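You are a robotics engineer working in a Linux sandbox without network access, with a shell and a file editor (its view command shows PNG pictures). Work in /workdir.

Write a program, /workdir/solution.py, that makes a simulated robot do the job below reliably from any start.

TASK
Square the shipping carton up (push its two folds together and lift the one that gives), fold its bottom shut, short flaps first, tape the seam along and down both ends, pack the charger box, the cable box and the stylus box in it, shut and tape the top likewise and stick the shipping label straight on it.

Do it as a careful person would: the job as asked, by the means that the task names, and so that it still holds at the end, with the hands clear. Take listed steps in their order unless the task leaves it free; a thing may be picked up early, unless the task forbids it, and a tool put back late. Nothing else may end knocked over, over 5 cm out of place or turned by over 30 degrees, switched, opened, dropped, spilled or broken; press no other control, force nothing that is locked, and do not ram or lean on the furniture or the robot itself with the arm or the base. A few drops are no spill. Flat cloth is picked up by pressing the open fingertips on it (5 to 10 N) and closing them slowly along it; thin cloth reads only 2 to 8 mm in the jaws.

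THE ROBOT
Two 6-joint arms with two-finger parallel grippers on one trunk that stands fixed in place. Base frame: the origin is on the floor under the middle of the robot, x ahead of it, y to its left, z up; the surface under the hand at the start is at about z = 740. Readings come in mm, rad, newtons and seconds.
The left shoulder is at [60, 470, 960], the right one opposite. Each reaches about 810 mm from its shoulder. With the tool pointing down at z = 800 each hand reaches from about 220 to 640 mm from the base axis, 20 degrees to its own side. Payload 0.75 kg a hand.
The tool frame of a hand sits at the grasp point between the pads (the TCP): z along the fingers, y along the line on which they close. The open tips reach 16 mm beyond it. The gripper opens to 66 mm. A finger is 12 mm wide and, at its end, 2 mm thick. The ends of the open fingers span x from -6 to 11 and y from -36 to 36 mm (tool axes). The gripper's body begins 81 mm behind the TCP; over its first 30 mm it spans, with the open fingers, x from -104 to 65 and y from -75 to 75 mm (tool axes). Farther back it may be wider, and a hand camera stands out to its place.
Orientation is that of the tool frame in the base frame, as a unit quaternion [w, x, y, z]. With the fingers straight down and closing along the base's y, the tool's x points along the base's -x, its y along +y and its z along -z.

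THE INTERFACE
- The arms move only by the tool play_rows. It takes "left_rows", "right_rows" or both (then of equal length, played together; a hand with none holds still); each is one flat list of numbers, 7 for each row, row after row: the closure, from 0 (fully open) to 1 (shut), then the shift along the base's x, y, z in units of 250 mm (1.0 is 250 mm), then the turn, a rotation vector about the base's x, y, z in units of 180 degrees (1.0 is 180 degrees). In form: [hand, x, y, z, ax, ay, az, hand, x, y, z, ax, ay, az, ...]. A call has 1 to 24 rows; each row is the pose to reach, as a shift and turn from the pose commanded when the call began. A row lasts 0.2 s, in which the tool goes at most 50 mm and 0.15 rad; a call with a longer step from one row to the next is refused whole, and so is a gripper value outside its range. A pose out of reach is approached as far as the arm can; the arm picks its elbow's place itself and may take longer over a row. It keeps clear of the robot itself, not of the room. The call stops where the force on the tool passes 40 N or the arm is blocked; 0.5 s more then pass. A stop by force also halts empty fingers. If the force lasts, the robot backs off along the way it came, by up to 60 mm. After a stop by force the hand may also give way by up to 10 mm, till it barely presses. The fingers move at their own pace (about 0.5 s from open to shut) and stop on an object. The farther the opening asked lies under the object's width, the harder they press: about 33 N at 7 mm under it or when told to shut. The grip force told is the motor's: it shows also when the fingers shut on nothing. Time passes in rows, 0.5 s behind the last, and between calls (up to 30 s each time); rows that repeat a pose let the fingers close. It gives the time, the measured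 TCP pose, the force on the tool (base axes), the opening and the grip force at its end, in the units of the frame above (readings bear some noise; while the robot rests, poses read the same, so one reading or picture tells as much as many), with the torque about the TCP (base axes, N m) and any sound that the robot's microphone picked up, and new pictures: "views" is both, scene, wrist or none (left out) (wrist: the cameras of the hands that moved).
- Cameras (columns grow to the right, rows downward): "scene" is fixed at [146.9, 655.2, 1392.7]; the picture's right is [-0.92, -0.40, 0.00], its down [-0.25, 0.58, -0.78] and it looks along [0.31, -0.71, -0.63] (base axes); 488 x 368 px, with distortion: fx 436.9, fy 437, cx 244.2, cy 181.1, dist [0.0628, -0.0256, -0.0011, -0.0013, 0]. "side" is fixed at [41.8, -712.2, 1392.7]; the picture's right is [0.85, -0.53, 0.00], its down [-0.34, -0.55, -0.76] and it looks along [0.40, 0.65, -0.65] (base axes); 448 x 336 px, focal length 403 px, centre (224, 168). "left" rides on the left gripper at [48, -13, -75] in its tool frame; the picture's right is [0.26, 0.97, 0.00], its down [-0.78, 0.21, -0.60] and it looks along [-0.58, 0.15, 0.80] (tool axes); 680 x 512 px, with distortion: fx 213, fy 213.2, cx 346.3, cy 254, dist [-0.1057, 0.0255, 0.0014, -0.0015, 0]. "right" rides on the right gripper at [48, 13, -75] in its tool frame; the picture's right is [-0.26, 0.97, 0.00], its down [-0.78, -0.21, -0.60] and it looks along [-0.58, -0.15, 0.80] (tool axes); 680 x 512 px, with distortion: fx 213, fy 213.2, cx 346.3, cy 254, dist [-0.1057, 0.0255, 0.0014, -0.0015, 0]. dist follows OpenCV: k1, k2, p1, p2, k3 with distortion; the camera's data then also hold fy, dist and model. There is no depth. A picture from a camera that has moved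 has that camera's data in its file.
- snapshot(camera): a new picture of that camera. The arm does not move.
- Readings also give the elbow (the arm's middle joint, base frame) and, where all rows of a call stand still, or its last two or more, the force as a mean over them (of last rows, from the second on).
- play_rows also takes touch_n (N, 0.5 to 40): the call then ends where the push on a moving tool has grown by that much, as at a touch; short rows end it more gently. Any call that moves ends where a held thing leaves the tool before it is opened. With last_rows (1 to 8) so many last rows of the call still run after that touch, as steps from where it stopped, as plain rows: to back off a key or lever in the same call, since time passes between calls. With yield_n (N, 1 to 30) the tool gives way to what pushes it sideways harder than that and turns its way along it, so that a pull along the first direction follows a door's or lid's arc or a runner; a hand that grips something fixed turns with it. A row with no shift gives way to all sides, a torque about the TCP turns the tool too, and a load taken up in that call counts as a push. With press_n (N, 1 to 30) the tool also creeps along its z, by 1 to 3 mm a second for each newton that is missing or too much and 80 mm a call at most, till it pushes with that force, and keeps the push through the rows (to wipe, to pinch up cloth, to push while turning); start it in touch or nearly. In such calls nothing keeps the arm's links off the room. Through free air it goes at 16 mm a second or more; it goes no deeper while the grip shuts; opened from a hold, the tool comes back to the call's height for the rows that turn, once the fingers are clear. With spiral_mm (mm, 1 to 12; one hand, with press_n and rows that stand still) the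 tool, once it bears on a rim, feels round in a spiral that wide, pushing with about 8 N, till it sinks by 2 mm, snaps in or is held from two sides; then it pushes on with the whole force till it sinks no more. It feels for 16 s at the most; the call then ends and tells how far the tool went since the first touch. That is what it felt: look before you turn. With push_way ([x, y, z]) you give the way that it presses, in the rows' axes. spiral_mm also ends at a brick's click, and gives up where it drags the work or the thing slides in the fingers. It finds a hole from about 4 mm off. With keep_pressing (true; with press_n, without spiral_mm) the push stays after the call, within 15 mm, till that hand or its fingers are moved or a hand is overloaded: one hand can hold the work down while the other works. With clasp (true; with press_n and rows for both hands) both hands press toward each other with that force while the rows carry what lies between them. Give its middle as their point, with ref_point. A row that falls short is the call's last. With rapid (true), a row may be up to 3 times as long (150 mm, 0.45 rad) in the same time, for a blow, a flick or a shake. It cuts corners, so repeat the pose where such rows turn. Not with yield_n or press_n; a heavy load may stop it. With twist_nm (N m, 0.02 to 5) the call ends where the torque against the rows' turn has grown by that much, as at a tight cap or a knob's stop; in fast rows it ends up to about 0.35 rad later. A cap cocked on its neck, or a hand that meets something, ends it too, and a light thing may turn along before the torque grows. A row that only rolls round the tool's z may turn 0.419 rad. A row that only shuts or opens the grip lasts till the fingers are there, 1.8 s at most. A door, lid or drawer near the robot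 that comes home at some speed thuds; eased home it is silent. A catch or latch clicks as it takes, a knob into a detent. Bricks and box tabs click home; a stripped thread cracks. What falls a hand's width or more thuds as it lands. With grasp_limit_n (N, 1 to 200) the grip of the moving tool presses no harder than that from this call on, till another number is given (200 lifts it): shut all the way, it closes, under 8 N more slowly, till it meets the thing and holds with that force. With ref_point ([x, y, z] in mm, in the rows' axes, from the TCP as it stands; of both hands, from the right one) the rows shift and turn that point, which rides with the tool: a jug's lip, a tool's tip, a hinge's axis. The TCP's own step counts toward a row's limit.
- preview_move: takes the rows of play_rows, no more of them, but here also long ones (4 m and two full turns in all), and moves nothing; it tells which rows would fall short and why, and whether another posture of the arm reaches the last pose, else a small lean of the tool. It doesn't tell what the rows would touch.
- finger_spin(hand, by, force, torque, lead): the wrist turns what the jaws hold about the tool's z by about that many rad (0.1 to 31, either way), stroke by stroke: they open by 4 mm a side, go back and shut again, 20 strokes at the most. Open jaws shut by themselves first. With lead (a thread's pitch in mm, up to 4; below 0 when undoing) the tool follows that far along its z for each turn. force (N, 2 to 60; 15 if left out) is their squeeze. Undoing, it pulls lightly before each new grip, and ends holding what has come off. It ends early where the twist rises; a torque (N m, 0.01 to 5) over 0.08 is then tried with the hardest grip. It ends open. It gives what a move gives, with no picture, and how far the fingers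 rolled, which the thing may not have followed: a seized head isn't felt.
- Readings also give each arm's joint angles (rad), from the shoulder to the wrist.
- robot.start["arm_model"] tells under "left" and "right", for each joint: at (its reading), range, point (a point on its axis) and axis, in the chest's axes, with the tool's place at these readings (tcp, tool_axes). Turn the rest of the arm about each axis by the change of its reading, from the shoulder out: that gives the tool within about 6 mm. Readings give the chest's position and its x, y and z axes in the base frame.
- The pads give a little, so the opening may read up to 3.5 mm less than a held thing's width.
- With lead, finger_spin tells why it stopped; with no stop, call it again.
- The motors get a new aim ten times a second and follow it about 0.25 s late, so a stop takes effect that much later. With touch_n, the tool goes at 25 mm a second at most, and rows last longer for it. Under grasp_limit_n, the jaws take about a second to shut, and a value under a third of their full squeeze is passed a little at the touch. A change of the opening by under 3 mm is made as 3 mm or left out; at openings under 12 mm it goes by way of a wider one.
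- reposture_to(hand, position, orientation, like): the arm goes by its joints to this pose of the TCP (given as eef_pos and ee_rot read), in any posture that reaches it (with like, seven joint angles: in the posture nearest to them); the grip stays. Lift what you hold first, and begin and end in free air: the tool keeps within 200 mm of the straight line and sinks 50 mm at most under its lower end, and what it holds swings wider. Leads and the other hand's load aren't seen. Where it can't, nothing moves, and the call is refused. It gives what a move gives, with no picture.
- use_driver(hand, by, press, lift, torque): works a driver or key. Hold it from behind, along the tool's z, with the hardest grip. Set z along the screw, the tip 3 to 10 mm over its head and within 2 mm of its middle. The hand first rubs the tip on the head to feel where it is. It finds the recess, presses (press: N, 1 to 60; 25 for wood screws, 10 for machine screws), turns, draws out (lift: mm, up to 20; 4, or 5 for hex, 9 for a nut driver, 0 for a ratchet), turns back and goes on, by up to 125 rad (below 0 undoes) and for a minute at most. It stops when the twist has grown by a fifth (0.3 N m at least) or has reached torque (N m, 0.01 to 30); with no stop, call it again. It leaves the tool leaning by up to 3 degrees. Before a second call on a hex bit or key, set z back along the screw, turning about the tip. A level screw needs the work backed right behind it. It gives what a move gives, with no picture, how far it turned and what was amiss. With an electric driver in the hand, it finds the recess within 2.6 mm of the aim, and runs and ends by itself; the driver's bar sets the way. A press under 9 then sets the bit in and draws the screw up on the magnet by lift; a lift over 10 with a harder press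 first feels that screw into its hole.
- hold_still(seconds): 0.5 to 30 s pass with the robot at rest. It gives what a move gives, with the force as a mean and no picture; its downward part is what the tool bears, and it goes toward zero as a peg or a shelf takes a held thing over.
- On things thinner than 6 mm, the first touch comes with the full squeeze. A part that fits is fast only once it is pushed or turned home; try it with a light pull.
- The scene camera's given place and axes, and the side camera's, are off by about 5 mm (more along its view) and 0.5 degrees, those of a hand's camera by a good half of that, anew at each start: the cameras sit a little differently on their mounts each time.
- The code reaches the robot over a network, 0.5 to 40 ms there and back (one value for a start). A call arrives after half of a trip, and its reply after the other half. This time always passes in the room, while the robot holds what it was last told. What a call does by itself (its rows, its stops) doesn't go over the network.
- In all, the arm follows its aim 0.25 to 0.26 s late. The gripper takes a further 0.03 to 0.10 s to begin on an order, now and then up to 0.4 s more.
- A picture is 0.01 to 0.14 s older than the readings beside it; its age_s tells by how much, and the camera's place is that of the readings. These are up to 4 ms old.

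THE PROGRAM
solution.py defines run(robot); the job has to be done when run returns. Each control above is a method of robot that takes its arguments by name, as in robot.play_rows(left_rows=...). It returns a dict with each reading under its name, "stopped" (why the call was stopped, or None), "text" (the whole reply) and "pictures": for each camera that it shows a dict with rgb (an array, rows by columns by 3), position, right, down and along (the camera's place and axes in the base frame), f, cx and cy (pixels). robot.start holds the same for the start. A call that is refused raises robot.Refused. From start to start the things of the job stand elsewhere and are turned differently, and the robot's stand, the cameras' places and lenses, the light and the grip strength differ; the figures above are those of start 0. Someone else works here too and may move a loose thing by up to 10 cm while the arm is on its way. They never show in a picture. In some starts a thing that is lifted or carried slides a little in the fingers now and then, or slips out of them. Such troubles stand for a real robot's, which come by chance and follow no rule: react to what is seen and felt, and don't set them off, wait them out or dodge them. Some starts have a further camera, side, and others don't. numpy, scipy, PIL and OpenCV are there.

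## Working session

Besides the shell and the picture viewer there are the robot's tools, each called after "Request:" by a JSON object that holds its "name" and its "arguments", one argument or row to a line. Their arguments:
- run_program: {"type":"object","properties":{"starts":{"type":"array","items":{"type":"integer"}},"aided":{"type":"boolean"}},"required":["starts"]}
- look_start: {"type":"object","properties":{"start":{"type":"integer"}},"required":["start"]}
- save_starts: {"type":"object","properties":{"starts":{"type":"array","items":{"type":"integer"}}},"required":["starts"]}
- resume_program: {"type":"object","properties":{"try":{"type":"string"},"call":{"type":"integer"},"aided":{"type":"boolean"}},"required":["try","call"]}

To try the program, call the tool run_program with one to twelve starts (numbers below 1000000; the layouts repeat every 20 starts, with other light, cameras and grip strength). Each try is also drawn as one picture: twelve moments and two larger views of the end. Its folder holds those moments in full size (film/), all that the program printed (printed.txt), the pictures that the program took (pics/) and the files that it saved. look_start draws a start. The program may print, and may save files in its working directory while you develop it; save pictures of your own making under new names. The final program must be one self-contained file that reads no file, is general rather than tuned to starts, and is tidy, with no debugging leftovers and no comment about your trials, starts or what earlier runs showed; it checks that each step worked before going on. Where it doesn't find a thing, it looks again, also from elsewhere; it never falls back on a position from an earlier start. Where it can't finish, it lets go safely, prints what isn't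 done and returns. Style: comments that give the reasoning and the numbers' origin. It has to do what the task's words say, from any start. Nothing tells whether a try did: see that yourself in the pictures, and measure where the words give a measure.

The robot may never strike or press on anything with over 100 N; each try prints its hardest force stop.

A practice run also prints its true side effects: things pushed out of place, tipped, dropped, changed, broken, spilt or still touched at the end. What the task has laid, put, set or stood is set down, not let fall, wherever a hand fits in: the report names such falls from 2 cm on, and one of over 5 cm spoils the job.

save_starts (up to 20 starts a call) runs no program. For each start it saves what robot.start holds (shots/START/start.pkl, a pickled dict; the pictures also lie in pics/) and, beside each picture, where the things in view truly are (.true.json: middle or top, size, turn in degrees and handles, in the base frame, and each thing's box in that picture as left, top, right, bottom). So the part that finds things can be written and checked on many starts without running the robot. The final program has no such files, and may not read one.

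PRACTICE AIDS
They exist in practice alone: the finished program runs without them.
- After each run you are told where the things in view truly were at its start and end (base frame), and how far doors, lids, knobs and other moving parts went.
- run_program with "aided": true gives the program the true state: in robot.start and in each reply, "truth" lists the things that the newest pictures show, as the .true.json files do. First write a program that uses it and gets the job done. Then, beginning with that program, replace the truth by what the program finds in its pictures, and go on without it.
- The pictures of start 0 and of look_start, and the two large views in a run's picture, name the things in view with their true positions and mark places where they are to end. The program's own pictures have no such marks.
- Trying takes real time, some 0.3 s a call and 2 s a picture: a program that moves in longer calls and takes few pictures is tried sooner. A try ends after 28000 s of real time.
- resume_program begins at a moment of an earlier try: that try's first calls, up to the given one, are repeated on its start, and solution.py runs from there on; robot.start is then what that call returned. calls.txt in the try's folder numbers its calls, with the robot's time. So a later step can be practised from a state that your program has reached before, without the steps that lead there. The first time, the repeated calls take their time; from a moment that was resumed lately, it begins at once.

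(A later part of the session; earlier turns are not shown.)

```bash
cd /workdir && cat src/90_run.py src/58_sight.py
```

```text
# -------------------------------------------------------------- the whole job

BOXES = {"stylus box": (160, 32, 22), "cable box": (96, 45, 24), "charger box": (80, 52, 36)}   # in packing order


class Box:
    def __init__(self, name):
        self.name, self.size, self.frame, self.packed = name, BOXES[name], None, False

    def balls(self):
        length, width, _ = self.size
        return np.c_[at(self.frame, np.outer(np.linspace(width - length, length - width, 5) / 2, EX)), np.full(5, width / 2)]


class Job:
    """What is known of the things on the table; it keeps the arms' obstacles in step."""

    def __init__(self, rig):
        self.rig = rig
        self.boxes = {name: Box(name) for name in BOXES}
        self.label = None
        self.carton = None          # till the flat carton is opened
        self.doubts = []            # how else the carton may stand, till it is seen again

    def put(self, box, frame):
        box.frame = frame
        self.rig.things[box.name] = [block(frame, box.size)]

    def put_inside(self, box):
        box.packed = True
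        self.rig.things.pop(box.name, None)

    def put_gun(self, frame):
        self.gun = frame
        roll_ = [block(frame @ shift(38, 10, 0) @ turn(EZ, yaw), (106, 44, 58)) for yaw in (0, 45, 90, 135)]
        self.rig.things["gun"] = roll_ + [block(frame, (130, 45, 58), (90, -37, 0)), block(frame, (200, 24, 34), (-53, -17.5, 0))]

    def put_label(self, frame):
        self.label = frame
        # Its glue takes hold of anything that brushes it, so it gets a margin, and nothing may pass under its free end.
        self.rig.things["label"] = [block(frame, (LABEL[0] + 14, LABEL[1] + 14, 82), (0, 0, -34))]
        self.rig.things["feeder"] = [block(frame, (118, 120, 75), (26, 0, -37.5))]

    def put_leaflet(self, frame):
        self.rig.things["leaflet"] = [block(frame @ shift(0, s * 48, 133) @ turn(EX, s * 20), (420, 4, 282)) for s in (-1, 1)]

    def lay_flat(self, frame):
        self.flat = frame
        self.rig.things.update({"carton": [block(frame, (254, 370, 24))], "flaps": [], "worked flaps": []})

    def set_carton(self, carton, worked=()):
        self.carton = carton
        blocks = carton.blocks()
        self.rig.things["carton"] = blocks[:4] + blocks[8:]
        self.rig.things["flaps"] = [blocks[4 + k] for k in range(4) if k not in worked]
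        self.rig.things["worked flaps"] = [blocks[4 + k] for k in worked]

    def expect(self, carton):
        self.doubts.append(self.carton)
        self.set_carton(carton)


def lying_room(job, flat):
    """The least gap that the flat carton has here. Its near flaps may overhang the table, but not its walls."""
    corners = at(flat, [(x, y, 10) for x in (-117, 0, 117) for y in (-175, -60, 60, 175)])
    return min(clearance(np.c_[corners, np.full(12, 10)], job.rig.blocks(("carton", "table", *BOXES))),
               corners[:, 0].min() - job.front + 55)


def squaring_room(job, flat):
    """The least gap that the hands and the carton have while it is squared here and stood up at the site."""
    rig, skip = job.rig, ("carton", "table", "arm", *BOXES)
    swing = at(flat, [(x, y, z) for x in (-117, 117) for y in (-35, 100, 185, 280) for z in (60, 110, 150)])
    room = min(lying_room(job, flat), clearance(np.c_[swing, np.full(len(swing), 10)], rig.blocks(skip)))
    for hand, runs, opening in (("left", pin_runs, 0), ("right", scoop_runs, 66),
                                ("right", lambda f: lift_runs(lying(f).frame, job.site, -8), 24)):
        room = min(room, rig.best(hand, runs(flat), skip, opening)[2]) if room > 0 else room
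    return room


def plan(job):
    """Choose the site, where the carton stands for all later work, and the place where it is squared: the nearest
    one that has room even if the carton misses it by 6 mm and 2 degrees. The carton has to lie about straight,
    since a stretched arm is too soft."""
    job.site = flat_pose(max(385, job.front + 110), -212, 10)
    if abs(yaw_of(job.flat)) < 13 and (room := squaring_room(job, job.flat)) > 2:
        return room, job.flat
    places = [flat_pose(x, y, yaw) for x in range(300, 460, 10) for y in range(-390, -150, 20)
              for yaw in (-10, 0, 10, np.clip(yaw_of(job.flat), -10, 10))]
    best = (-8, None)
    for place in sorted(places, key=lambda f: np.dot(gap(f, job.flat), (1, 150))):
        room = np.inf
        for miss in ((-6, 0, 2), (6, 0, -2), (6, 0, 2), (-6, 0, -2)):
            room = min(room, squaring_room(job, place @ flat_pose(*miss, 0))) if room > best[0] else room
        best = max(best, (room, place), key=lambda b: b[0])
        if best[0] > 2:
            break
    if best[1] is None:
        raise Failed("no room to square the carton")
    return best


def make_room(job):
    room, place = plan(job)
    print('site', job.site[:2, 3], 'flat', job.flat[:2, 3], yaw_of(job.flat), 'place', place[:2, 3], yaw_of(place), room)
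    clear_away(job, zones(place, job.site) + zones(job.flat, job.site)[:1])
    for attempt in range(10):
        sight_flat(job); print('   flat', job.flat[:2, 3], round(yaw_of(job.flat), 1))
        if squaring_room(job, job.flat) > np.clip(room, -1, 2) - 1 and (abs(yaw_of(job.flat)) < 14 or attempt > 4):
            return clear_away(job, zones(job.flat, job.site))
        if not (gap(job.flat, place)[1] > 0.04 and swivel(job, place)):
            drag(job, place)
    raise Failed("the flat carton did not come to its place")


def square(job):
    """The carton's walls spring back, so they have to rest at 70 degrees at least."""
    for _ in range(4):
        angle = 90 + job.carton.skew if job.carton else 0
        if angle > 70:
            return
        if job.carton:
            flat = job.carton.frame @ inv(lying(np.eye(4), angle).frame)
            job.flat = flat_pose(*flat[:2, 3], yaw_of(flat))
        if angle < 12:
            job.carton = None
            job.lay_flat(job.flat)
            make_room(job)
        else:
            clear_away(job, zones(job.flat, job.site))
        open_up(job, angle if job.carton else 2)
        sight_carton(job)
    raise Failed("the carton does not stay open")


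def back_off(job):
    """After a mishap the gun goes back to its place, and the hands let go and draw back the way they point."""
    rig = job.rig
    for hand, arm in reversed(rig.arms.items()):
        with contextlib.suppress(Failed, rig.robot.Refused):
            if len(arm.load) == len(GUN_BALLS) and arm.width > 12:
                rig.line({hand: moved(arm.goal, vec(0, -40, max(TABLE + 420 - arm.goal[2, 3], 0)))})
                return_gun(job)
        with contextlib.suppress(Failed, rig.robot.Refused):
            arm.load = NO_LOAD
            rig.grip({hand: min(arm.width + 14, 66)}, grasp_limit_n=FIRM)
            if arm.goal[2, 3] < TABLE + 280:
                rig.line({hand: arm.goal @ shift(0, 0, -55)})
                rig.line({hand: moved(arm.goal, 50 * EZ)})
    for doubt in job.doubts:
        rig.things["carton"] += doubt.blocks()
    for hand in HANDS:
        with contextlib.suppress(Failed, rig.robot.Refused):
            park(rig, hand)
    if job.carton and "gun" not in rig.things:
        with contextlib.suppress(Failed, rig.robot.Refused):
            seek_gun(job)


def finish(job):
    for hand in HANDS:
        park(job.rig, hand)


STEPS = [("finding the things", survey), ("squaring the carton", square), ("standing it up", stand_up),
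         ("folding the bottom shut", fold_shut), ("taping the bottom", tape), ("turning it over", turn_over),
         ("opening the top", splay), ("packing", pack), ("folding the top shut", fold_shut), ("taping the top", tape),
         ("labelling", stick_label), ("clearing the hands", finish)]


def work_at(job, name, step, attempts=7):
    """Each step goes on from what the cameras show, so after a mishap it is simply begun again."""
    for attempt in range(attempts):
        try:
            if attempt and job.carton:
                sight_carton(job)
            step(job)
            return True
        except Exception as trouble:
            print("Trouble with %s: %s." % (name, trouble))
            back_off(job)
    return False


def run(robot):
    job = Job(Rig(robot))
    for k, step in enumerate(STEPS):
        if not work_at(job, *step):
            print("Not done: " + ", ".join(name for name, _ in STEPS[k:-1]) + ".")
            return
    print("The carton is packed, taped and labelled.")


# ------------------------------------------------------------------- looking

def survey_views(rig, attempt=0):
    """Views of the whole table; each further attempt takes them from other places."""
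    views = []
    for hand, spots in (("right", ((330, -270, 80), (620, -250, 55), (420, -590, 80))),
                        ("left", ((300, 40, 88), (520, 40, 65), (380, 300, 85)))):
        park(rig, HANDS[hand == "left"])
        for x, y, dip in spots:
            target = vec(x + (0, 40, -40)[attempt], y + (0, 90, -90)[attempt], TABLE)
            gaze(rig, hand, target, (0, 20 * SIDE[hand]), (dip,), 340 if dip > 60 else 420, (0, 180))
            views.append(look(rig, hand))
    park(rig, "left")
    return views + [look(rig, name) for name in rig.fixed]


def seek(job, name, spot, views=None):
    """Look over the table, again and again, till spot finds its thing in the views."""
    if not (views and spot(views)) and not any(spot(survey_views(job.rig, attempt)) for attempt in range(3)):
        raise Failed("the %s is not found" % name)


def table_top(job):
    return job.front, job.front + 600, -900, job.left_edge - 15


def survey(job):
    rig = job.rig
    # Till the things are found, the arms keep above the low ones and away from the leaflet at the back.
    rig.things["unknown"] = [block(shift(400, 0, TABLE), (1000, 2000, 180)), block(shift(780, -200, TABLE), (500, 1200, 540))]
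    flat, views = calibrate(rig)
    job.lay_flat(flat)
    views += survey_views(rig)
    shade(job, views)
    find_table(job, views)
    seek(job, "leaflet", lambda v: spot_leaflet(job, v), views)
    seek(job, "label", lambda v: spot_label(job, v, table_top(job)), views)
    seek_gun(job, views)
    job.gun_place = job.gun
    for box in job.boxes.values():
        seek(job, box.name, lambda v: spot_box(job, v, table_top(job), box, [box.size]), views)
    del rig.things["unknown"]


def sight_box(job, hand, box):
    """Is the box still under this hand? If so, its place is known more exactly."""
    return spot_box(job, [look(job.rig, hand)], around(box.frame, 110), box, [box.size])


def find_box(job, box):
    """A box that has fallen may lie on any face, and also in the carton."""
    if job.carton and job.carton.turned and shows_inside(job, box):
        return job.put_inside(box)
    length, width, height = BOXES[box.name]
    sizes = [(length, width, height), (length, height, width)] + [(width, height, length)] * (length < 100)
    seek(job, box.name, lambda views: spot_box(job, views, table_top(job), box, sizes))


def sight_flat(job):
    rig = job.rig
    park(rig, "left")
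    for reach, dip in ((130, 80), (250, 70), (250, 88)):
        gaze(rig, "right", job.flat[:3, 3], (0, 20), (dip,), 330, (0, 180))
        views = look_round(rig)
        shade(job, views, "carton")
        region = around(job.flat, reach)
        flat = find_flat(views[1], region[:2], region[2:], yaw_of(job.flat) + vec(-45, 46))
        flat, share = fit_lying(views, CARD, flat, lambda eye: flat_outline()[:10], (10, 6, 3))
        print('   flat share %.2f' % share)
        if share > 0.5:
            return job.lay_flat(flat)
    raise Failed("the flat carton is not found")


def carton_views(job, hands, distance=350):
    """Views from all cameras; these hands first turn theirs to the carton."""
    middle = at(job.carton.frame, (0, 0, 25))
    for hand in hands:
        gaze(job.rig, hand, middle, np.array((65, 80)) * SIDE[hand], (45,), distance)
    views = look_round(job.rig)
    shade(job, views, "carton", "flaps", "worked flaps")
    return views


def sight_carton(job, hands=HANDS):
    """A true fit explains 60 to 85 % of the visible edges, one that is a centimetre off about half."""
    for distance, reach, least in ((350, 120, 0.58), (400, 270, 0.45)):
        views = carton_views(job, hands, distance)
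        carton, share = measure_carton(views, job.carton, 36)
        if share < 0.68:
            carton, share = surest([(carton, share)] + [measure_carton(views, guess, reach) for guess in [job.carton] + job.doubts])
        print('   carton share %.2f' % share)
        if share > least:
            job.doubts = []
            job.set_carton(carton)
            return views
    raise Failed("the carton is not found")


def shows_inside(job, box):
    """Does the box's colour show in the carton, on a third of its narrow side at least?"""
    gaze(job.rig, "right", job.carton.frame[:3, 3], (0, 30), (80, 88), 230, (0, 180, 90, -90))
    view = look(job.rig, "right")
    x, y = np.meshgrid(np.arange(-70, 71, CELL), np.arange(-105, 106, CELL))
    points = at(job.carton.frame, np.dstack([x, y, np.full(x.shape, 30 - RIM[LEFT])]))
    pixels = view.project(points)
    area = CELL ** 2 * (view.sees(pixels) & (view.like(BOX_COLOURS[box.name], pixels) > 0.5)).sum()
    print('   inside', box.name, area)
    return area > BOXES[box.name][0] * BOXES[box.name][2] / 3


def seek_gun(job, views=None):
    seek(job, "tape gun", lambda v: spot_gun(job, v, table_top(job)), views)


def sight_gun(job):
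    """Does the gun still lie where it was thought to? One on its back may not show from so near."""
    before = job.gun
    if spot_gun(job, [look(job.rig, "right")], around(job.gun, 200)) or before[2, 2] < 0:
        return gap(before, job.gun)[0] < 25
    seek_gun(job)
    return False


def sight_hold(job):
    view, tool = look(job.rig, "right"), job.rig.arms["right"].tool
    view.free[:] = 1
    gun, share = fit_hold(view, tool @ job.hold)
    print('   hold share %.2f' % share)
    if share < 0.4:
        raise Failed("the tape gun is not in the hand")
    set_hold(job, inv(tool) @ gun)


def sight_label(job):
    gaze(job.rig, "left", job.label[:3, 3], (-20, -50), (65,), 170, (0, 180, 90, -90))
    if not spot_label(job, [look(job.rig, "left")], around(job.label, 170)):
        seek(job, "label", lambda views: spot_label(job, views, table_top(job)))


def sight_label_end(job, least):
    """Is the label still before the left hand? The arm's errors change with its posture, so the side and
    the height at which it shows from here are the ones that count; its distance is not seen as well."""
    view = look(job.rig, "left")
    shade(job, [view], "label", "feeder")
    (along, aside, _, rise), share = fit_label_end(view, job.label)
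    print('   label end', along, aside, rise, 'share %.2f' % share)
    if still_there := share > least and abs(along) < 17:
        job.put_label(job.label @ shift(0, aside, rise))
    return still_there


def sight_held_label(job):
    """How the label sits in the left hand, which holds it over the carton."""
    pinch = over_carton(job, *LAYING[0][:2])
    gaze(job.rig, "right", at(pinch, (40, 0, -30)), (90,), (60, 70), 170, (0, 180))
    slide, share = fit_held_label(look(job.rig, "right"), pinch)
    if share < 0.4:
        raise Failed("the label is not in the hand")
    return slide


def sight_stuck_label(job):
    """The label in the carton's frame; None if it is not on the carton."""
    label, share = find_label(sight_carton(job), 2 * TOP, around(job.carton.frame, 150))
    print('   stuck label share %.2f' % share)
    return inv(job.carton.frame) @ label if share > 0.4 else None
```

```bash
cd /workdir && cat src/10_geom.py src/20_motion.py
```

```text
import contextlib
import functools
import itertools

import numpy as np
import cv2
from scipy import ndimage, optimize
from scipy.spatial.transform import Rotation

HANDS = ("left", "right")
TABLE = 740.0                   # height of the table top (task sheet)
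EX, EY, EZ = np.eye(3)


class Failed(Exception):
    """A step did not work and cannot be put right."""


# ------------------------------------------------------------------ geometry
# Poses are 4 x 4 matrices in mm; angles in the task's steps are in degrees.

def vec(*a):
    return np.array(a, float)


def unit(v):
    return np.asarray(v, float) / np.linalg.norm(v)


def pose(p=(0, 0, 0), rot=None):
    t = np.eye(4)
    t[:3, 3] = p
    if rot is not None:
        t[:3, :3] = rot
    return t


def shift(x, y, z):
    return pose((x, y, z))


def rot_of(v):
    return cv2.Rodrigues(np.asarray(v, float))[0]


def rotvec(rot):
    return Rotation.from_matrix(rot[:3, :3]).as_rotvec()


def turn(axis, degrees, about=(0, 0, 0)):
    rot = rot_of(unit(axis) * np.radians(degrees))
    return pose(np.asarray(about, float) - rot @ about, rot)


def inv(t):
    return pose(-t[:3, :3].T @ t[:3, 3], t[:3, :3].T)


def at(t, points):
    return np.asarray(points, float) @ t[:3, :3].T + t[:3, 3]


def moved(t, d):
    return pose(t[:3, 3] + d, t[:3, :3])


def aim(p, z, y):
    """Tool pose at p with the fingers along z, closing as nearly along y as can be."""
    z = unit(z)
    y = unit(y - z * np.dot(y, z))
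    return pose(p, np.column_stack([np.cross(y, z), y, z]))


def flat_pose(x, y, yaw, z=TABLE):
    return shift(x, y, z) @ turn(EZ, yaw)


def yaw_of(t):
    return np.degrees(np.arctan2(t[1, 0], t[0, 0]))


def wrap(degrees, period=360.0):
    return (degrees + period / 2) % period - period / 2


def gap(a, b):
    """Distance in mm and angle in rad between two poses."""
    cos = (np.sum(a[:3, :3] * b[:3, :3]) - 1) / 2
    return np.linalg.norm(a[:3, 3] - b[:3, 3]), np.arccos(np.clip(cos, -1, 1))


def blend(a, b, s):
    step = rot_of(s * rotvec(b[:3, :3] @ a[:3, :3].T))
    return pose(a[:3, 3] + s * (b[:3, 3] - a[:3, 3]), step @ a[:3, :3])


def nudged(t, d):
    """The pose shifted by d[:3] and turned about its own origin by the rotation vector d[3:]."""
    return pose(t[:3, 3] + d[:3], rot_of(d[3:6]) @ t[:3, :3])


def offset(a, b):
    """The six numbers that nudge a into b."""
    return np.r_[b[:3, 3] - a[:3, 3], rotvec(b[:3, :3] @ a[:3, :3].T)]


# ---------------------------------------------------------------- kinematics
# Link lengths and joint ranges as robot.start["arm_model"] gives them; its third joint is fixed.

SIDE = {"left": -1, "right": 1}
UPPER_OUT, UPPER, FOREARM, HAND = 60.0, 300.0, 300.0, 199.7
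# Two ranges are cut short: the elbow stays out of the room behind the robot, and bent, since near the
# stretched arm the joints' friction reads as 40 N on the tool.
LIMITS = np.array([[-3.054, 3.054], [-0.9, 1.221], [0.6, 3.106],
                   [-3.054, 3.054], [-1.832, 2.199], [-3.054, 3.054]])
TOOL_AXES = np.array([[0, 0, 1.0], [0, 1, 0], [-1, 0, 0]])


def tipped(p, heading, dip, roll=0, tip=(4, 0, 16)):
    """Tool pose that has its point tip at p; at roll 0 the jaws are level and the camera is underneath."""
    return pose(p) @ turn(EZ, heading) @ turn(EY, dip) @ pose(rot=TOOL_AXES) @ turn(EZ, roll) @ pose(-vec(*tip))


def shoulder(hand):
    return vec(60, -470 * SIDE[hand], 960)


def spin(axis, a):
    c, s = np.cos(a), np.sin(a)
    return np.array([[[1, 0, 0], [0, c, -s], [0, s, c]], [[c, 0, s], [0, 1, 0], [-s, 0, c]],
                     [[c, -s, 0], [s, c, 0], [0, 0, 1]]][axis])


def chain(hand, q):
    """Tool pose, the six joint axes and a point on each."""
    s, top = SIDE[hand], shoulder(hand)
    waist = spin(2, s * q[0])
    elbow = top + waist @ spin(1, q[1]) @ (UPPER_OUT, 0, UPPER)
    fore = waist @ spin(1, q[1] + q[2] - np.pi / 2)
    wrist = elbow + FOREARM * fore[:, 0]
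    rolled = fore @ spin(0, s * q[3])
    last = rolled @ spin(1, q[4]) @ spin(0, s * q[5])
    axes = np.array([s * EZ, waist[:, 1], waist[:, 1], s * fore[:, 0], rolled[:, 1], s * last[:, 0]])
    points = np.array([top, top, elbow, wrist, wrist, wrist])
    return pose(wrist + HAND * last[:, 0], last @ TOOL_AXES), axes, points


def forward(hand, q):
    return chain(hand, q)[0]


def jacobian(hand, q):
    tool, axes, points = chain(hand, q)
    return np.vstack([np.cross(axes, tool[:3, 3] - points).T, axes.T])


def inverse(hand, tool, flip=False):
    """Joint angles with the elbow up; beyond reach the elbow's angle comes out under its limit."""
    s = SIDE[hand]
    w = tool[:3, 3] - HAND * tool[:3, 2] - shoulder(hand)
    heading, out = np.arctan2(w[1], w[0]), np.hypot(w[0], w[1])
    upper, crook = np.hypot(UPPER_OUT, UPPER), np.arctan2(UPPER_OUT, UPPER)
    cos = (w @ w - upper ** 2 - FOREARM ** 2) / (2 * upper * FOREARM)
    bend = np.arccos(np.clip(cos, -1, 1))
    lift = np.arctan2(out, w[2]) - crook - np.arctan2(FOREARM * np.sin(bend), upper + FOREARM * np.cos(bend))
    elbow = bend + crook if cos <= 1 else 1 - cos
    m = (spin(2, heading) @ spin(1, lift + bend + crook - np.pi / 2)).T @ tool[:3, :3] @ TOOL_AXES.T
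    f = -1 if flip else 1
    return vec(s * heading, lift, elbow, s * np.arctan2(f * m[1, 0], -f * m[2, 0]),
               f * np.arccos(np.clip(m[0, 0], -1, 1)), s * np.arctan2(f * m[0, 1], f * m[0, 2]))


# ----------------------------------------------------------------------- arms
# The readings come from the motors. What truly holds differs from them by a fixed offset in each
# joint and a shift of the arm's foot, and the hand's camera sits a little off its place. All poses
# in the task's steps are true ones; Arm converts.

ROW_UNITS = vec(250, 250, 250, np.pi, np.pi, np.pi)
STICTION = vec(3, 10, 7.5, 4, 4, 3) / 1000       # rad that each joint trails its command, measured
SAG = vec(0, 67, 15, 85, 85, 0) / 1e6            # rad for each mm of lever, measured
NO_LOAD = np.zeros((0, 4))


class Arm:
    def __init__(self, hand):
        self.hand = hand
        self.error = np.zeros(15)     # joint offsets (6), shift of the foot (3), camera mount (6)
        self.friction = STICTION
        self.opening = 66.0
        self.load = NO_LOAD           # balls round what the hand holds, in the tool frame

    def read(self, reply):
        w, x, y, z = reply[self.hand + "_ee_rot"]
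        self.reading = pose(reply[self.hand + "_eef_pos"], Rotation.from_quat([x, y, z, w]).as_matrix())
        self.joints = np.array(reply[self.hand + "_joint angles"])[[0, 1, 3, 4, 5, 6]]
        self.force = np.array(reply[self.hand + "_force"])
        self.width = reply[self.hand + "_opening"]

    def forget(self):
        """At the start and after a stop the rows count from the command that holds the arm where it is."""
        self.q, self.way = self.joints, np.zeros(6)
        self.sent = self.command(self.q)

    def true(self, q, error=None):
        error = self.error if error is None else error
        return moved(forward(self.hand, q + error[:6]), error[6:9])

    @property
    def tool(self):
        """Where the tool truly is."""
        return self.true(self.joints) @ inv(forward(self.hand, self.joints)) @ self.reading

    @property
    def goal(self):
        """Where the tool was last told to be."""
        return self.true(self.q)

    def solve(self, tool, flip):
        return inverse(self.hand, moved(tool, -self.error[6:9]), flip) - self.error[:6]

    def trace(self, poses, q):
        """Joint angles along the poses, going on from q; angles run on past their limits."""
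        path = []
        for tool in poses:
            both = [self.solve(tool, flip) for flip in (False, True)]
            both = [q + wrap(b - q, 2 * np.pi) for b in both]
            q = min(both, key=lambda b: np.abs(b - q).sum())
            path.append(q)

    def command(self, q, blocked=False, trim=0):
        """The pose to ask for so that the joints, which trail and sag, come to q; blocked ones do not turn."""
        if not blocked:
            self.way = np.clip(self.way + (q - self.q) / 0.002, -1, 1)
        self.q = q
        # Sag and the shoulder's friction grow with the lever (mm) of the weight beyond each joint.
        tool, axes, points = chain(self.hand, q)
        middles = np.tile((points[3] + tool[:3, 3]) / 2, (6, 1))
        middles[1] = 0.35 * points[2] + 0.4 * points[3] + 0.25 * tool[:3, 3]
        lever = (np.cross(middles - points, -EZ) * axes).sum(1)
        self.friction = STICTION + vec(0, 23e-6, 0, 0, 0, 0) * np.abs(lever)
        return forward(self.hand, q + self.way * self.friction - SAG * lever + trim)

    def balls(self, q, opening=None):
        """Balls (x, y, z, radius) that cover the arm, its hand and its load."""
        half = (self.opening if opening is None else opening) / 2
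        tool, _, points = chain(self.hand, q + self.error[:6])
        fingers = [(x, s * (half + y), z, r) for s in (-1, 1) for x, y, z, r in FINGER]
        local = np.vstack([fingers, BODY, (48, 13 * SIDE[self.hand], -80, 21), self.load])
        links = [points[3] + s * (points[2] - points[3]) for s in np.linspace(0, 1, 7)] + [(points[1] + points[2]) / 2]
        centres = np.vstack([at(tool, local[:, :3]), links]) + self.error[6:9]
        return np.c_[centres, np.r_[local[:, 3], 40, 40, 42, 42, 42, 45, 55, 55]]


# The gripper as balls in the tool frame, from the task sheet and from the hands' views of each other.
FINGER = [(2, 1, 12, 4), (3, 3, 0, 7), (5, 7, -18, 12), (8, 12, -42, 20), (6, 14, -68, 22)]
BODY = [(-5, y, -100, 26) for y in (-56, -28, 0, 28, 56)] + [
    (-55, 0, -108, 28), (-82, 0, -108, 27), (0, 0, -135, 40), (0, 0, -170, 40)]


def block(frame, size, centre=(0, 0, 0)):
    """An obstacle: the inverse of its pose and half its size."""
    return inv(frame @ pose(centre)), np.asarray(size, float) / 2


def clearance(balls, blocks, others=None):
    """The least gap between the balls and the blocks or the other balls."""
    frames, halves = np.array([b[0] for b in blocks]), np.array([b[1] for b in blocks])
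    out = np.abs(balls[:, :3] @ frames[:, :3, :3].transpose(0, 2, 1) + frames[:, None, :3, 3]) - halves[:, None]
    gaps = np.linalg.norm(np.maximum(out, 0), axis=2) + np.minimum(out.max(2), 0) - balls[:, 3]
    if others is None:
        return gaps.min()
    apart = np.linalg.norm(balls[:, None, :3] - others[:, :3], axis=2) - balls[:, 3:] - others[:, 3]
    return min(gaps.min(), apart.min())


def slack(path):
    """How far the joints stay from their limits, in rad."""
    return min((path - LIMITS[:, 0]).min(), (LIMITS[:, 1] - path).min())


def densify(waypoints, mm, rad):
    """Straight lines through the waypoints ({hand: poses}) in steps that all hands take together."""
    lists = list(waypoints.values())
    out = [[] for _ in lists]
    for i in range(1, len(lists[0])):
        steps = int(max(max(np.divide(gap(w[i - 1], w[i]), (mm, rad))) for w in lists)) + 1
        for rows, w in zip(out, lists):
            rows += [blend(w[i - 1], w[i], (k + 1) / steps) for k in range(steps)]
    return dict(zip(waypoints, out))


def between(a, b, rad):
    steps = int(np.abs((b - a) * (2, 2, 1.5, 1, 1, 0.7)).max() / rad) + 1
    return [a + (b - a) * (k + 1) / steps for k in range(steps)]


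def find_way(start, goal, free):
    """Joint waypoints from start to goal by two random trees that grow together (RRT-Connect)."""
    def open_line(a, b):
        return all(free(q) for q in between(a, b, 0.05))

    if open_line(start, goal):
        return [start, goal]
    random = np.random.default_rng(0)
    trees = [[[start]], [[goal]]]
    for round_ in range(1500):
        spread = vec(0.4, 0.5, 0.5, 0.6, 0.6, 0.6) * (0.5 + round_ / 150)
        target = start + (goal - start) * random.uniform(-0.1, 1.1) + random.normal(size=6) * spread
        target = np.clip(target, LIMITS[:, 0] + 0.1, LIMITS[:, 1] - 0.1)
        ends = []
        for tree in trees[::1 if round_ % 2 else -1]:
            branch = min(tree, key=lambda b: np.abs(b[-1] - target).sum())
            reached = list(itertools.takewhile(free, between(branch[-1], target, 0.05)))
            if not reached:
                break
            tree.append(branch + [reached[-1]])
            ends.append(reached[-1])
            target = reached[-1]
        if len(ends) == 2 and np.allclose(*ends):
            way = trees[0][-1] + trees[1][-1][-2::-1]
            way = [start] + [q for a, b in zip(way, way[1:]) for q in between(a, b, 0.3)]
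            short = [0]
            while short[-1] < len(way) - 1:
                short.append(next((k for k in range(len(way) - 1, short[-1] + 1, -1)
                                   if open_line(way[short[-1]], way[k])), short[-1] + 1))
            return [way[k] for k in short]
    raise Failed("no free way for the arm")


class Rig:
    """Both arms, and the things that they have to keep clear of."""

    def __init__(self, robot):
        self.robot = robot
        self.arms = {hand: Arm(hand) for hand in HANDS}
        self.fixed = {name: View(picture).camera for name, picture in robot.start["pictures"].items() if name not in HANDS}
        self.take(robot.start)
        for arm in self.arms.values():
            arm.forget()
        # The robot's platform has its top at z = 833 and its front at x = 175; commands lead the hand by up to 9 mm.
        self.things = {"table": [block(shift(400, 0, TABLE - 100), (3000, 3000, 200))],
                       "robot": [block(shift(0, 0, 815), (368, 1240, 40))]
                       + [block(pose(shoulder(h)), (190, 190, 200), (0, 0, -60)) for h in HANDS]}

    def take(self, reply):
        self.reply = reply
        for arm in self.arms.values():
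            arm.read(reply)

    def other(self, hand):
        return self.arms[HANDS[hand == "left"]]

    def blocks(self, ignore=()):
        return [b for name, group in self.things.items() if name not in ignore for b in group]

    def room(self, hand, q, ignore=(), opening=None):
        """The gap between this arm at q and all else."""
        arm, other = self.arms[hand], self.other(hand)
        room = clearance(arm.balls(q, opening)[:-2], self.blocks(ignore), None if "arm" in ignore else other.balls(other.q))
        if room < 30:
            # The robot keeps clear of its own body by its readings, errors and all.
            as_read = arm.balls(q - arm.error[:6], opening)[:-2] - np.r_[arm.error[6:9], 0]
            room = min(room, clearance(as_read, self.things["robot"]))
        return room

    def play(self, paths, rest=0, blocked=False, **options):
        """Run joint paths of equal length. False if the robot stopped on the way."""
        return self.send({hand: [self.arms[hand].command(q, blocked) for q in paths[hand]] for hand in paths}, rest, **options)

    def send(self, commands, rest=0, **options):
        arms = [self.arms[hand] for hand in commands]
        rows = densify({arm.hand: [arm.sent] + commands[arm.hand] for arm in arms}, 48, 0.145)
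        rows = {hand: poses + poses[-1:] * rest for hand, poses in rows.items()}
        for first in range(0, len(rows[arms[0].hand]), 24):
            part = {a.hand + "_rows": [float(x) for t in rows[a.hand][first:first + 24]
                                       for x in (1 - a.opening / 66, *offset(a.sent, t) / ROW_UNITS)] for a in arms}
            self.take(self.robot.play_rows(**part, **options))
            if self.reply["stopped"]:
                for arm in self.arms.values():
                    arm.forget()
                return False
            if "out of reach" in self.reply["text"]:
                # The call has ended at a pose that is not told; a move to where it is makes it known.
                for arm in arms:
                    arm.forget()
                    with contextlib.suppress(self.robot.Refused):
                        self.reposture(arm.hand, arm.joints)
                return False
            for arm in arms:
                arm.sent = rows[arm.hand][first:first + 24][-1]
        return True

    def line(self, waypoints, speed=100, rest=0, **options):
        """Straight lines through true poses ({hand: pose or poses}), at about this speed in mm/s."""
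        waypoints = {hand: [self.arms[hand].goal] + list(np.reshape(w, (-1, 4, 4))) for hand, w in waypoints.items()}
        paths = {hand: self.arms[hand].trace(poses, self.arms[hand].q)
                 for hand, poses in densify(waypoints, speed / 5, min(speed / 1200, 0.12)).items()}
        if min(slack(path) for path in paths.values()) < -0.01:
            raise Failed("a move lies out of the arm's reach")
        while not self.play(paths, rest, **options):
            # Card that comes free from between open jaws stops a call too, but is no loss: the line goes on from there.
            hand = next((h for h in paths if "(%s hand): the held thing left" % h in str(self.reply["stopped"])), None)
            if not hand or self.arms[hand].opening == 0 or len(paths[hand]) == 1:
                return False
            done = min(np.abs(paths[hand] - self.arms[hand].joints).sum(1).argmin() + 1, len(paths[hand]) - 1)
            paths = {h: path[done:] for h, path in paths.items()}
        return True

    def settle(self, *hands, within=1.5, tries=3):
        """Take out what the joints still lack; only for hands that touch nothing."""
        for _ in range(tries):
            commands = {}
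            for arm in (a for a in map(self.arms.get, hands) if gap(a.tool, a.goal)[0] > within):
                # Friction swallows small reversals, so a joint that went too far backs off and comes the same way again.
                q, lack = arm.q, arm.q - arm.trace([arm.tool], arm.q)[0]
                again = (np.abs(lack) > 0.001) & (lack * arm.way < np.abs(lack))
                back = arm.command(q - np.where(arm.way < 0, -0.005, 0.005) * again, trim=lack)
                commands[arm.hand] = [back] * 3 + [arm.command(q, trim=lack)]
            if not commands or not self.send(commands):
                return
            # Rows are relative, so counting from the plain command keeps the correction for later moves.
            for arm in map(self.arms.get, commands):
                arm.sent = arm.command(arm.q)

    def insist(self, *hands):
        """Ask once more for what soft joints under load have not given."""
        arms = [self.arms[hand] for hand in hands]
        self.move({a.hand: moved(a.goal, np.clip(a.goal[:3, 3] - a.tool[:3, 3], -18, 18)) for a in arms}, 60)

    def grip(self, openings, rest=0, **options):
        for hand, opening in openings.items():
            self.arms[hand].opening = opening
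        return self.play({hand: [self.arms[hand].q] for hand in openings}, rest, **options)

    def rate(self, hand, poses, ignore=(), opening=None, enough=15):
        """The better wrist posture for a run of poses: (merit, first joint angles, least gap)."""
        arm = self.arms[hand]
        poses = [poses[0]] + densify({hand: poses}, 25, 0.15)[hand]
        best = (-np.inf, None, -np.inf)
        for flip in (False, True):
            path = arm.trace(poses, arm.solve(poses[0], flip))
            spare = slack(path)
            if spare < 0.03 or np.abs(path[:, 4]).min() < 0.12:
                continue
            gap_ = min(self.room(hand, q, ignore, opening) for q in path)
            # A straight wrist swings round fast, so it costs merit, as do joints near their ends.
            swing = np.abs(np.diff(path[:, 3])).max(initial=0)
            merit = (min(gap_, enough) + 30 * min(spare, 0.25) - 60 * max(swing - 0.25, 0)
                     - 0.5 * np.abs(path[0] - arm.q).sum() - 2 * max(np.abs(path[:, 3]).max() - 1.6, 0))
            best = max(best, (merit, path[0], gap_), key=lambda b: b[0])
        return best

    def best(self, hand, runs, ignore=(), opening=None, enough=15):
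        """Of several runs of poses the best one's number, its first joint angles and its least gap."""
        rated = [self.rate(hand, run, ignore, opening, enough) for run in runs]
        k = max(range(len(runs)), key=lambda k: rated[k][0])
        return k, rated[k][1], rated[k][2]

    def approach(self, hand, runs, ignore=(), least=0, opening=None):
        """Go to where the best of the runs begins; gives its number."""
        k, q, gap_ = self.best(hand, runs, ignore, opening)
        print("   approach", hand, k, "of", len(runs), "gap %.0f" % gap_, q)
        if gap_ < least:
            raise Failed("the %s hand has no room" % hand)
        self.travel(hand, q)
        self.settle(hand)
        return k

    def move(self, waypoints, speed=100, rest=0, **options):
        """A line that nothing should stop."""
        if not self.line(waypoints, speed, rest, **options):
            raise Failed("a move was stopped (%s)" % (self.reply["stopped"] or "out of reach"))

    def travel(self, hand, goal, ignore=(), margin=30):
        """Go to joint angles, or to a pose, round all that is known to stand in the way."""
        arm = self.arms[hand]
        if np.ndim(goal) == 2:
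            goal = self.rate(hand, [goal], ignore)[1]
            if goal is None:
                raise Failed("a place lies out of the arm's reach")
        if np.abs(goal - arm.q).max() < 0.01:
            return
        ends = [(arm.true(q), self.room(hand, q, ignore)) for q in (arm.q, goal)]

        def free(q):
            # The margin narrows toward an end that is itself close to something.
            tool = arm.true(q)
            need = min(margin, *(gap_ - 2 + 0.15 * gap(tool, end)[0] for end, gap_ in ends))
            return self.room(hand, q, ignore) >= need

        way = find_way(arm.q, goal, free)
        path = [q for a, b in zip(way, way[1:]) for q in between(a, b, 0.11)]
        # Poses do not tell the wrist which way to bend on from straight; there it goes by its joints.
        straight = ndimage.binary_dilation([abs(q[4]) < 0.15 for q in path])
        for by_joints, run in itertools.groupby(zip(straight, path), key=lambda s: s[0]):
            run = [q for _, q in run]
            if not (all(self.reposture(hand, q) for q in run[::-6][::-1]) if by_joints else self.play({hand: run})):
                raise Failed("the %s arm did not get through" % hand)

    def reposture(self, hand, q):
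        arm, tool = self.arms[hand], forward(hand, q)
        x, y, z, w = Rotation.from_matrix(tool[:3, :3]).as_quat()
        self.take(self.robot.reposture_to(hand=hand, position=tool[:3, 3].tolist(), orientation=[w, x, y, z],
                                          like=np.insert(q, 2, 0).tolist()))
        for stopped in self.arms.values() if self.reply["stopped"] else [arm]:
            stopped.forget()
        arm.sent = arm.reading
        return not self.reply["stopped"]
```

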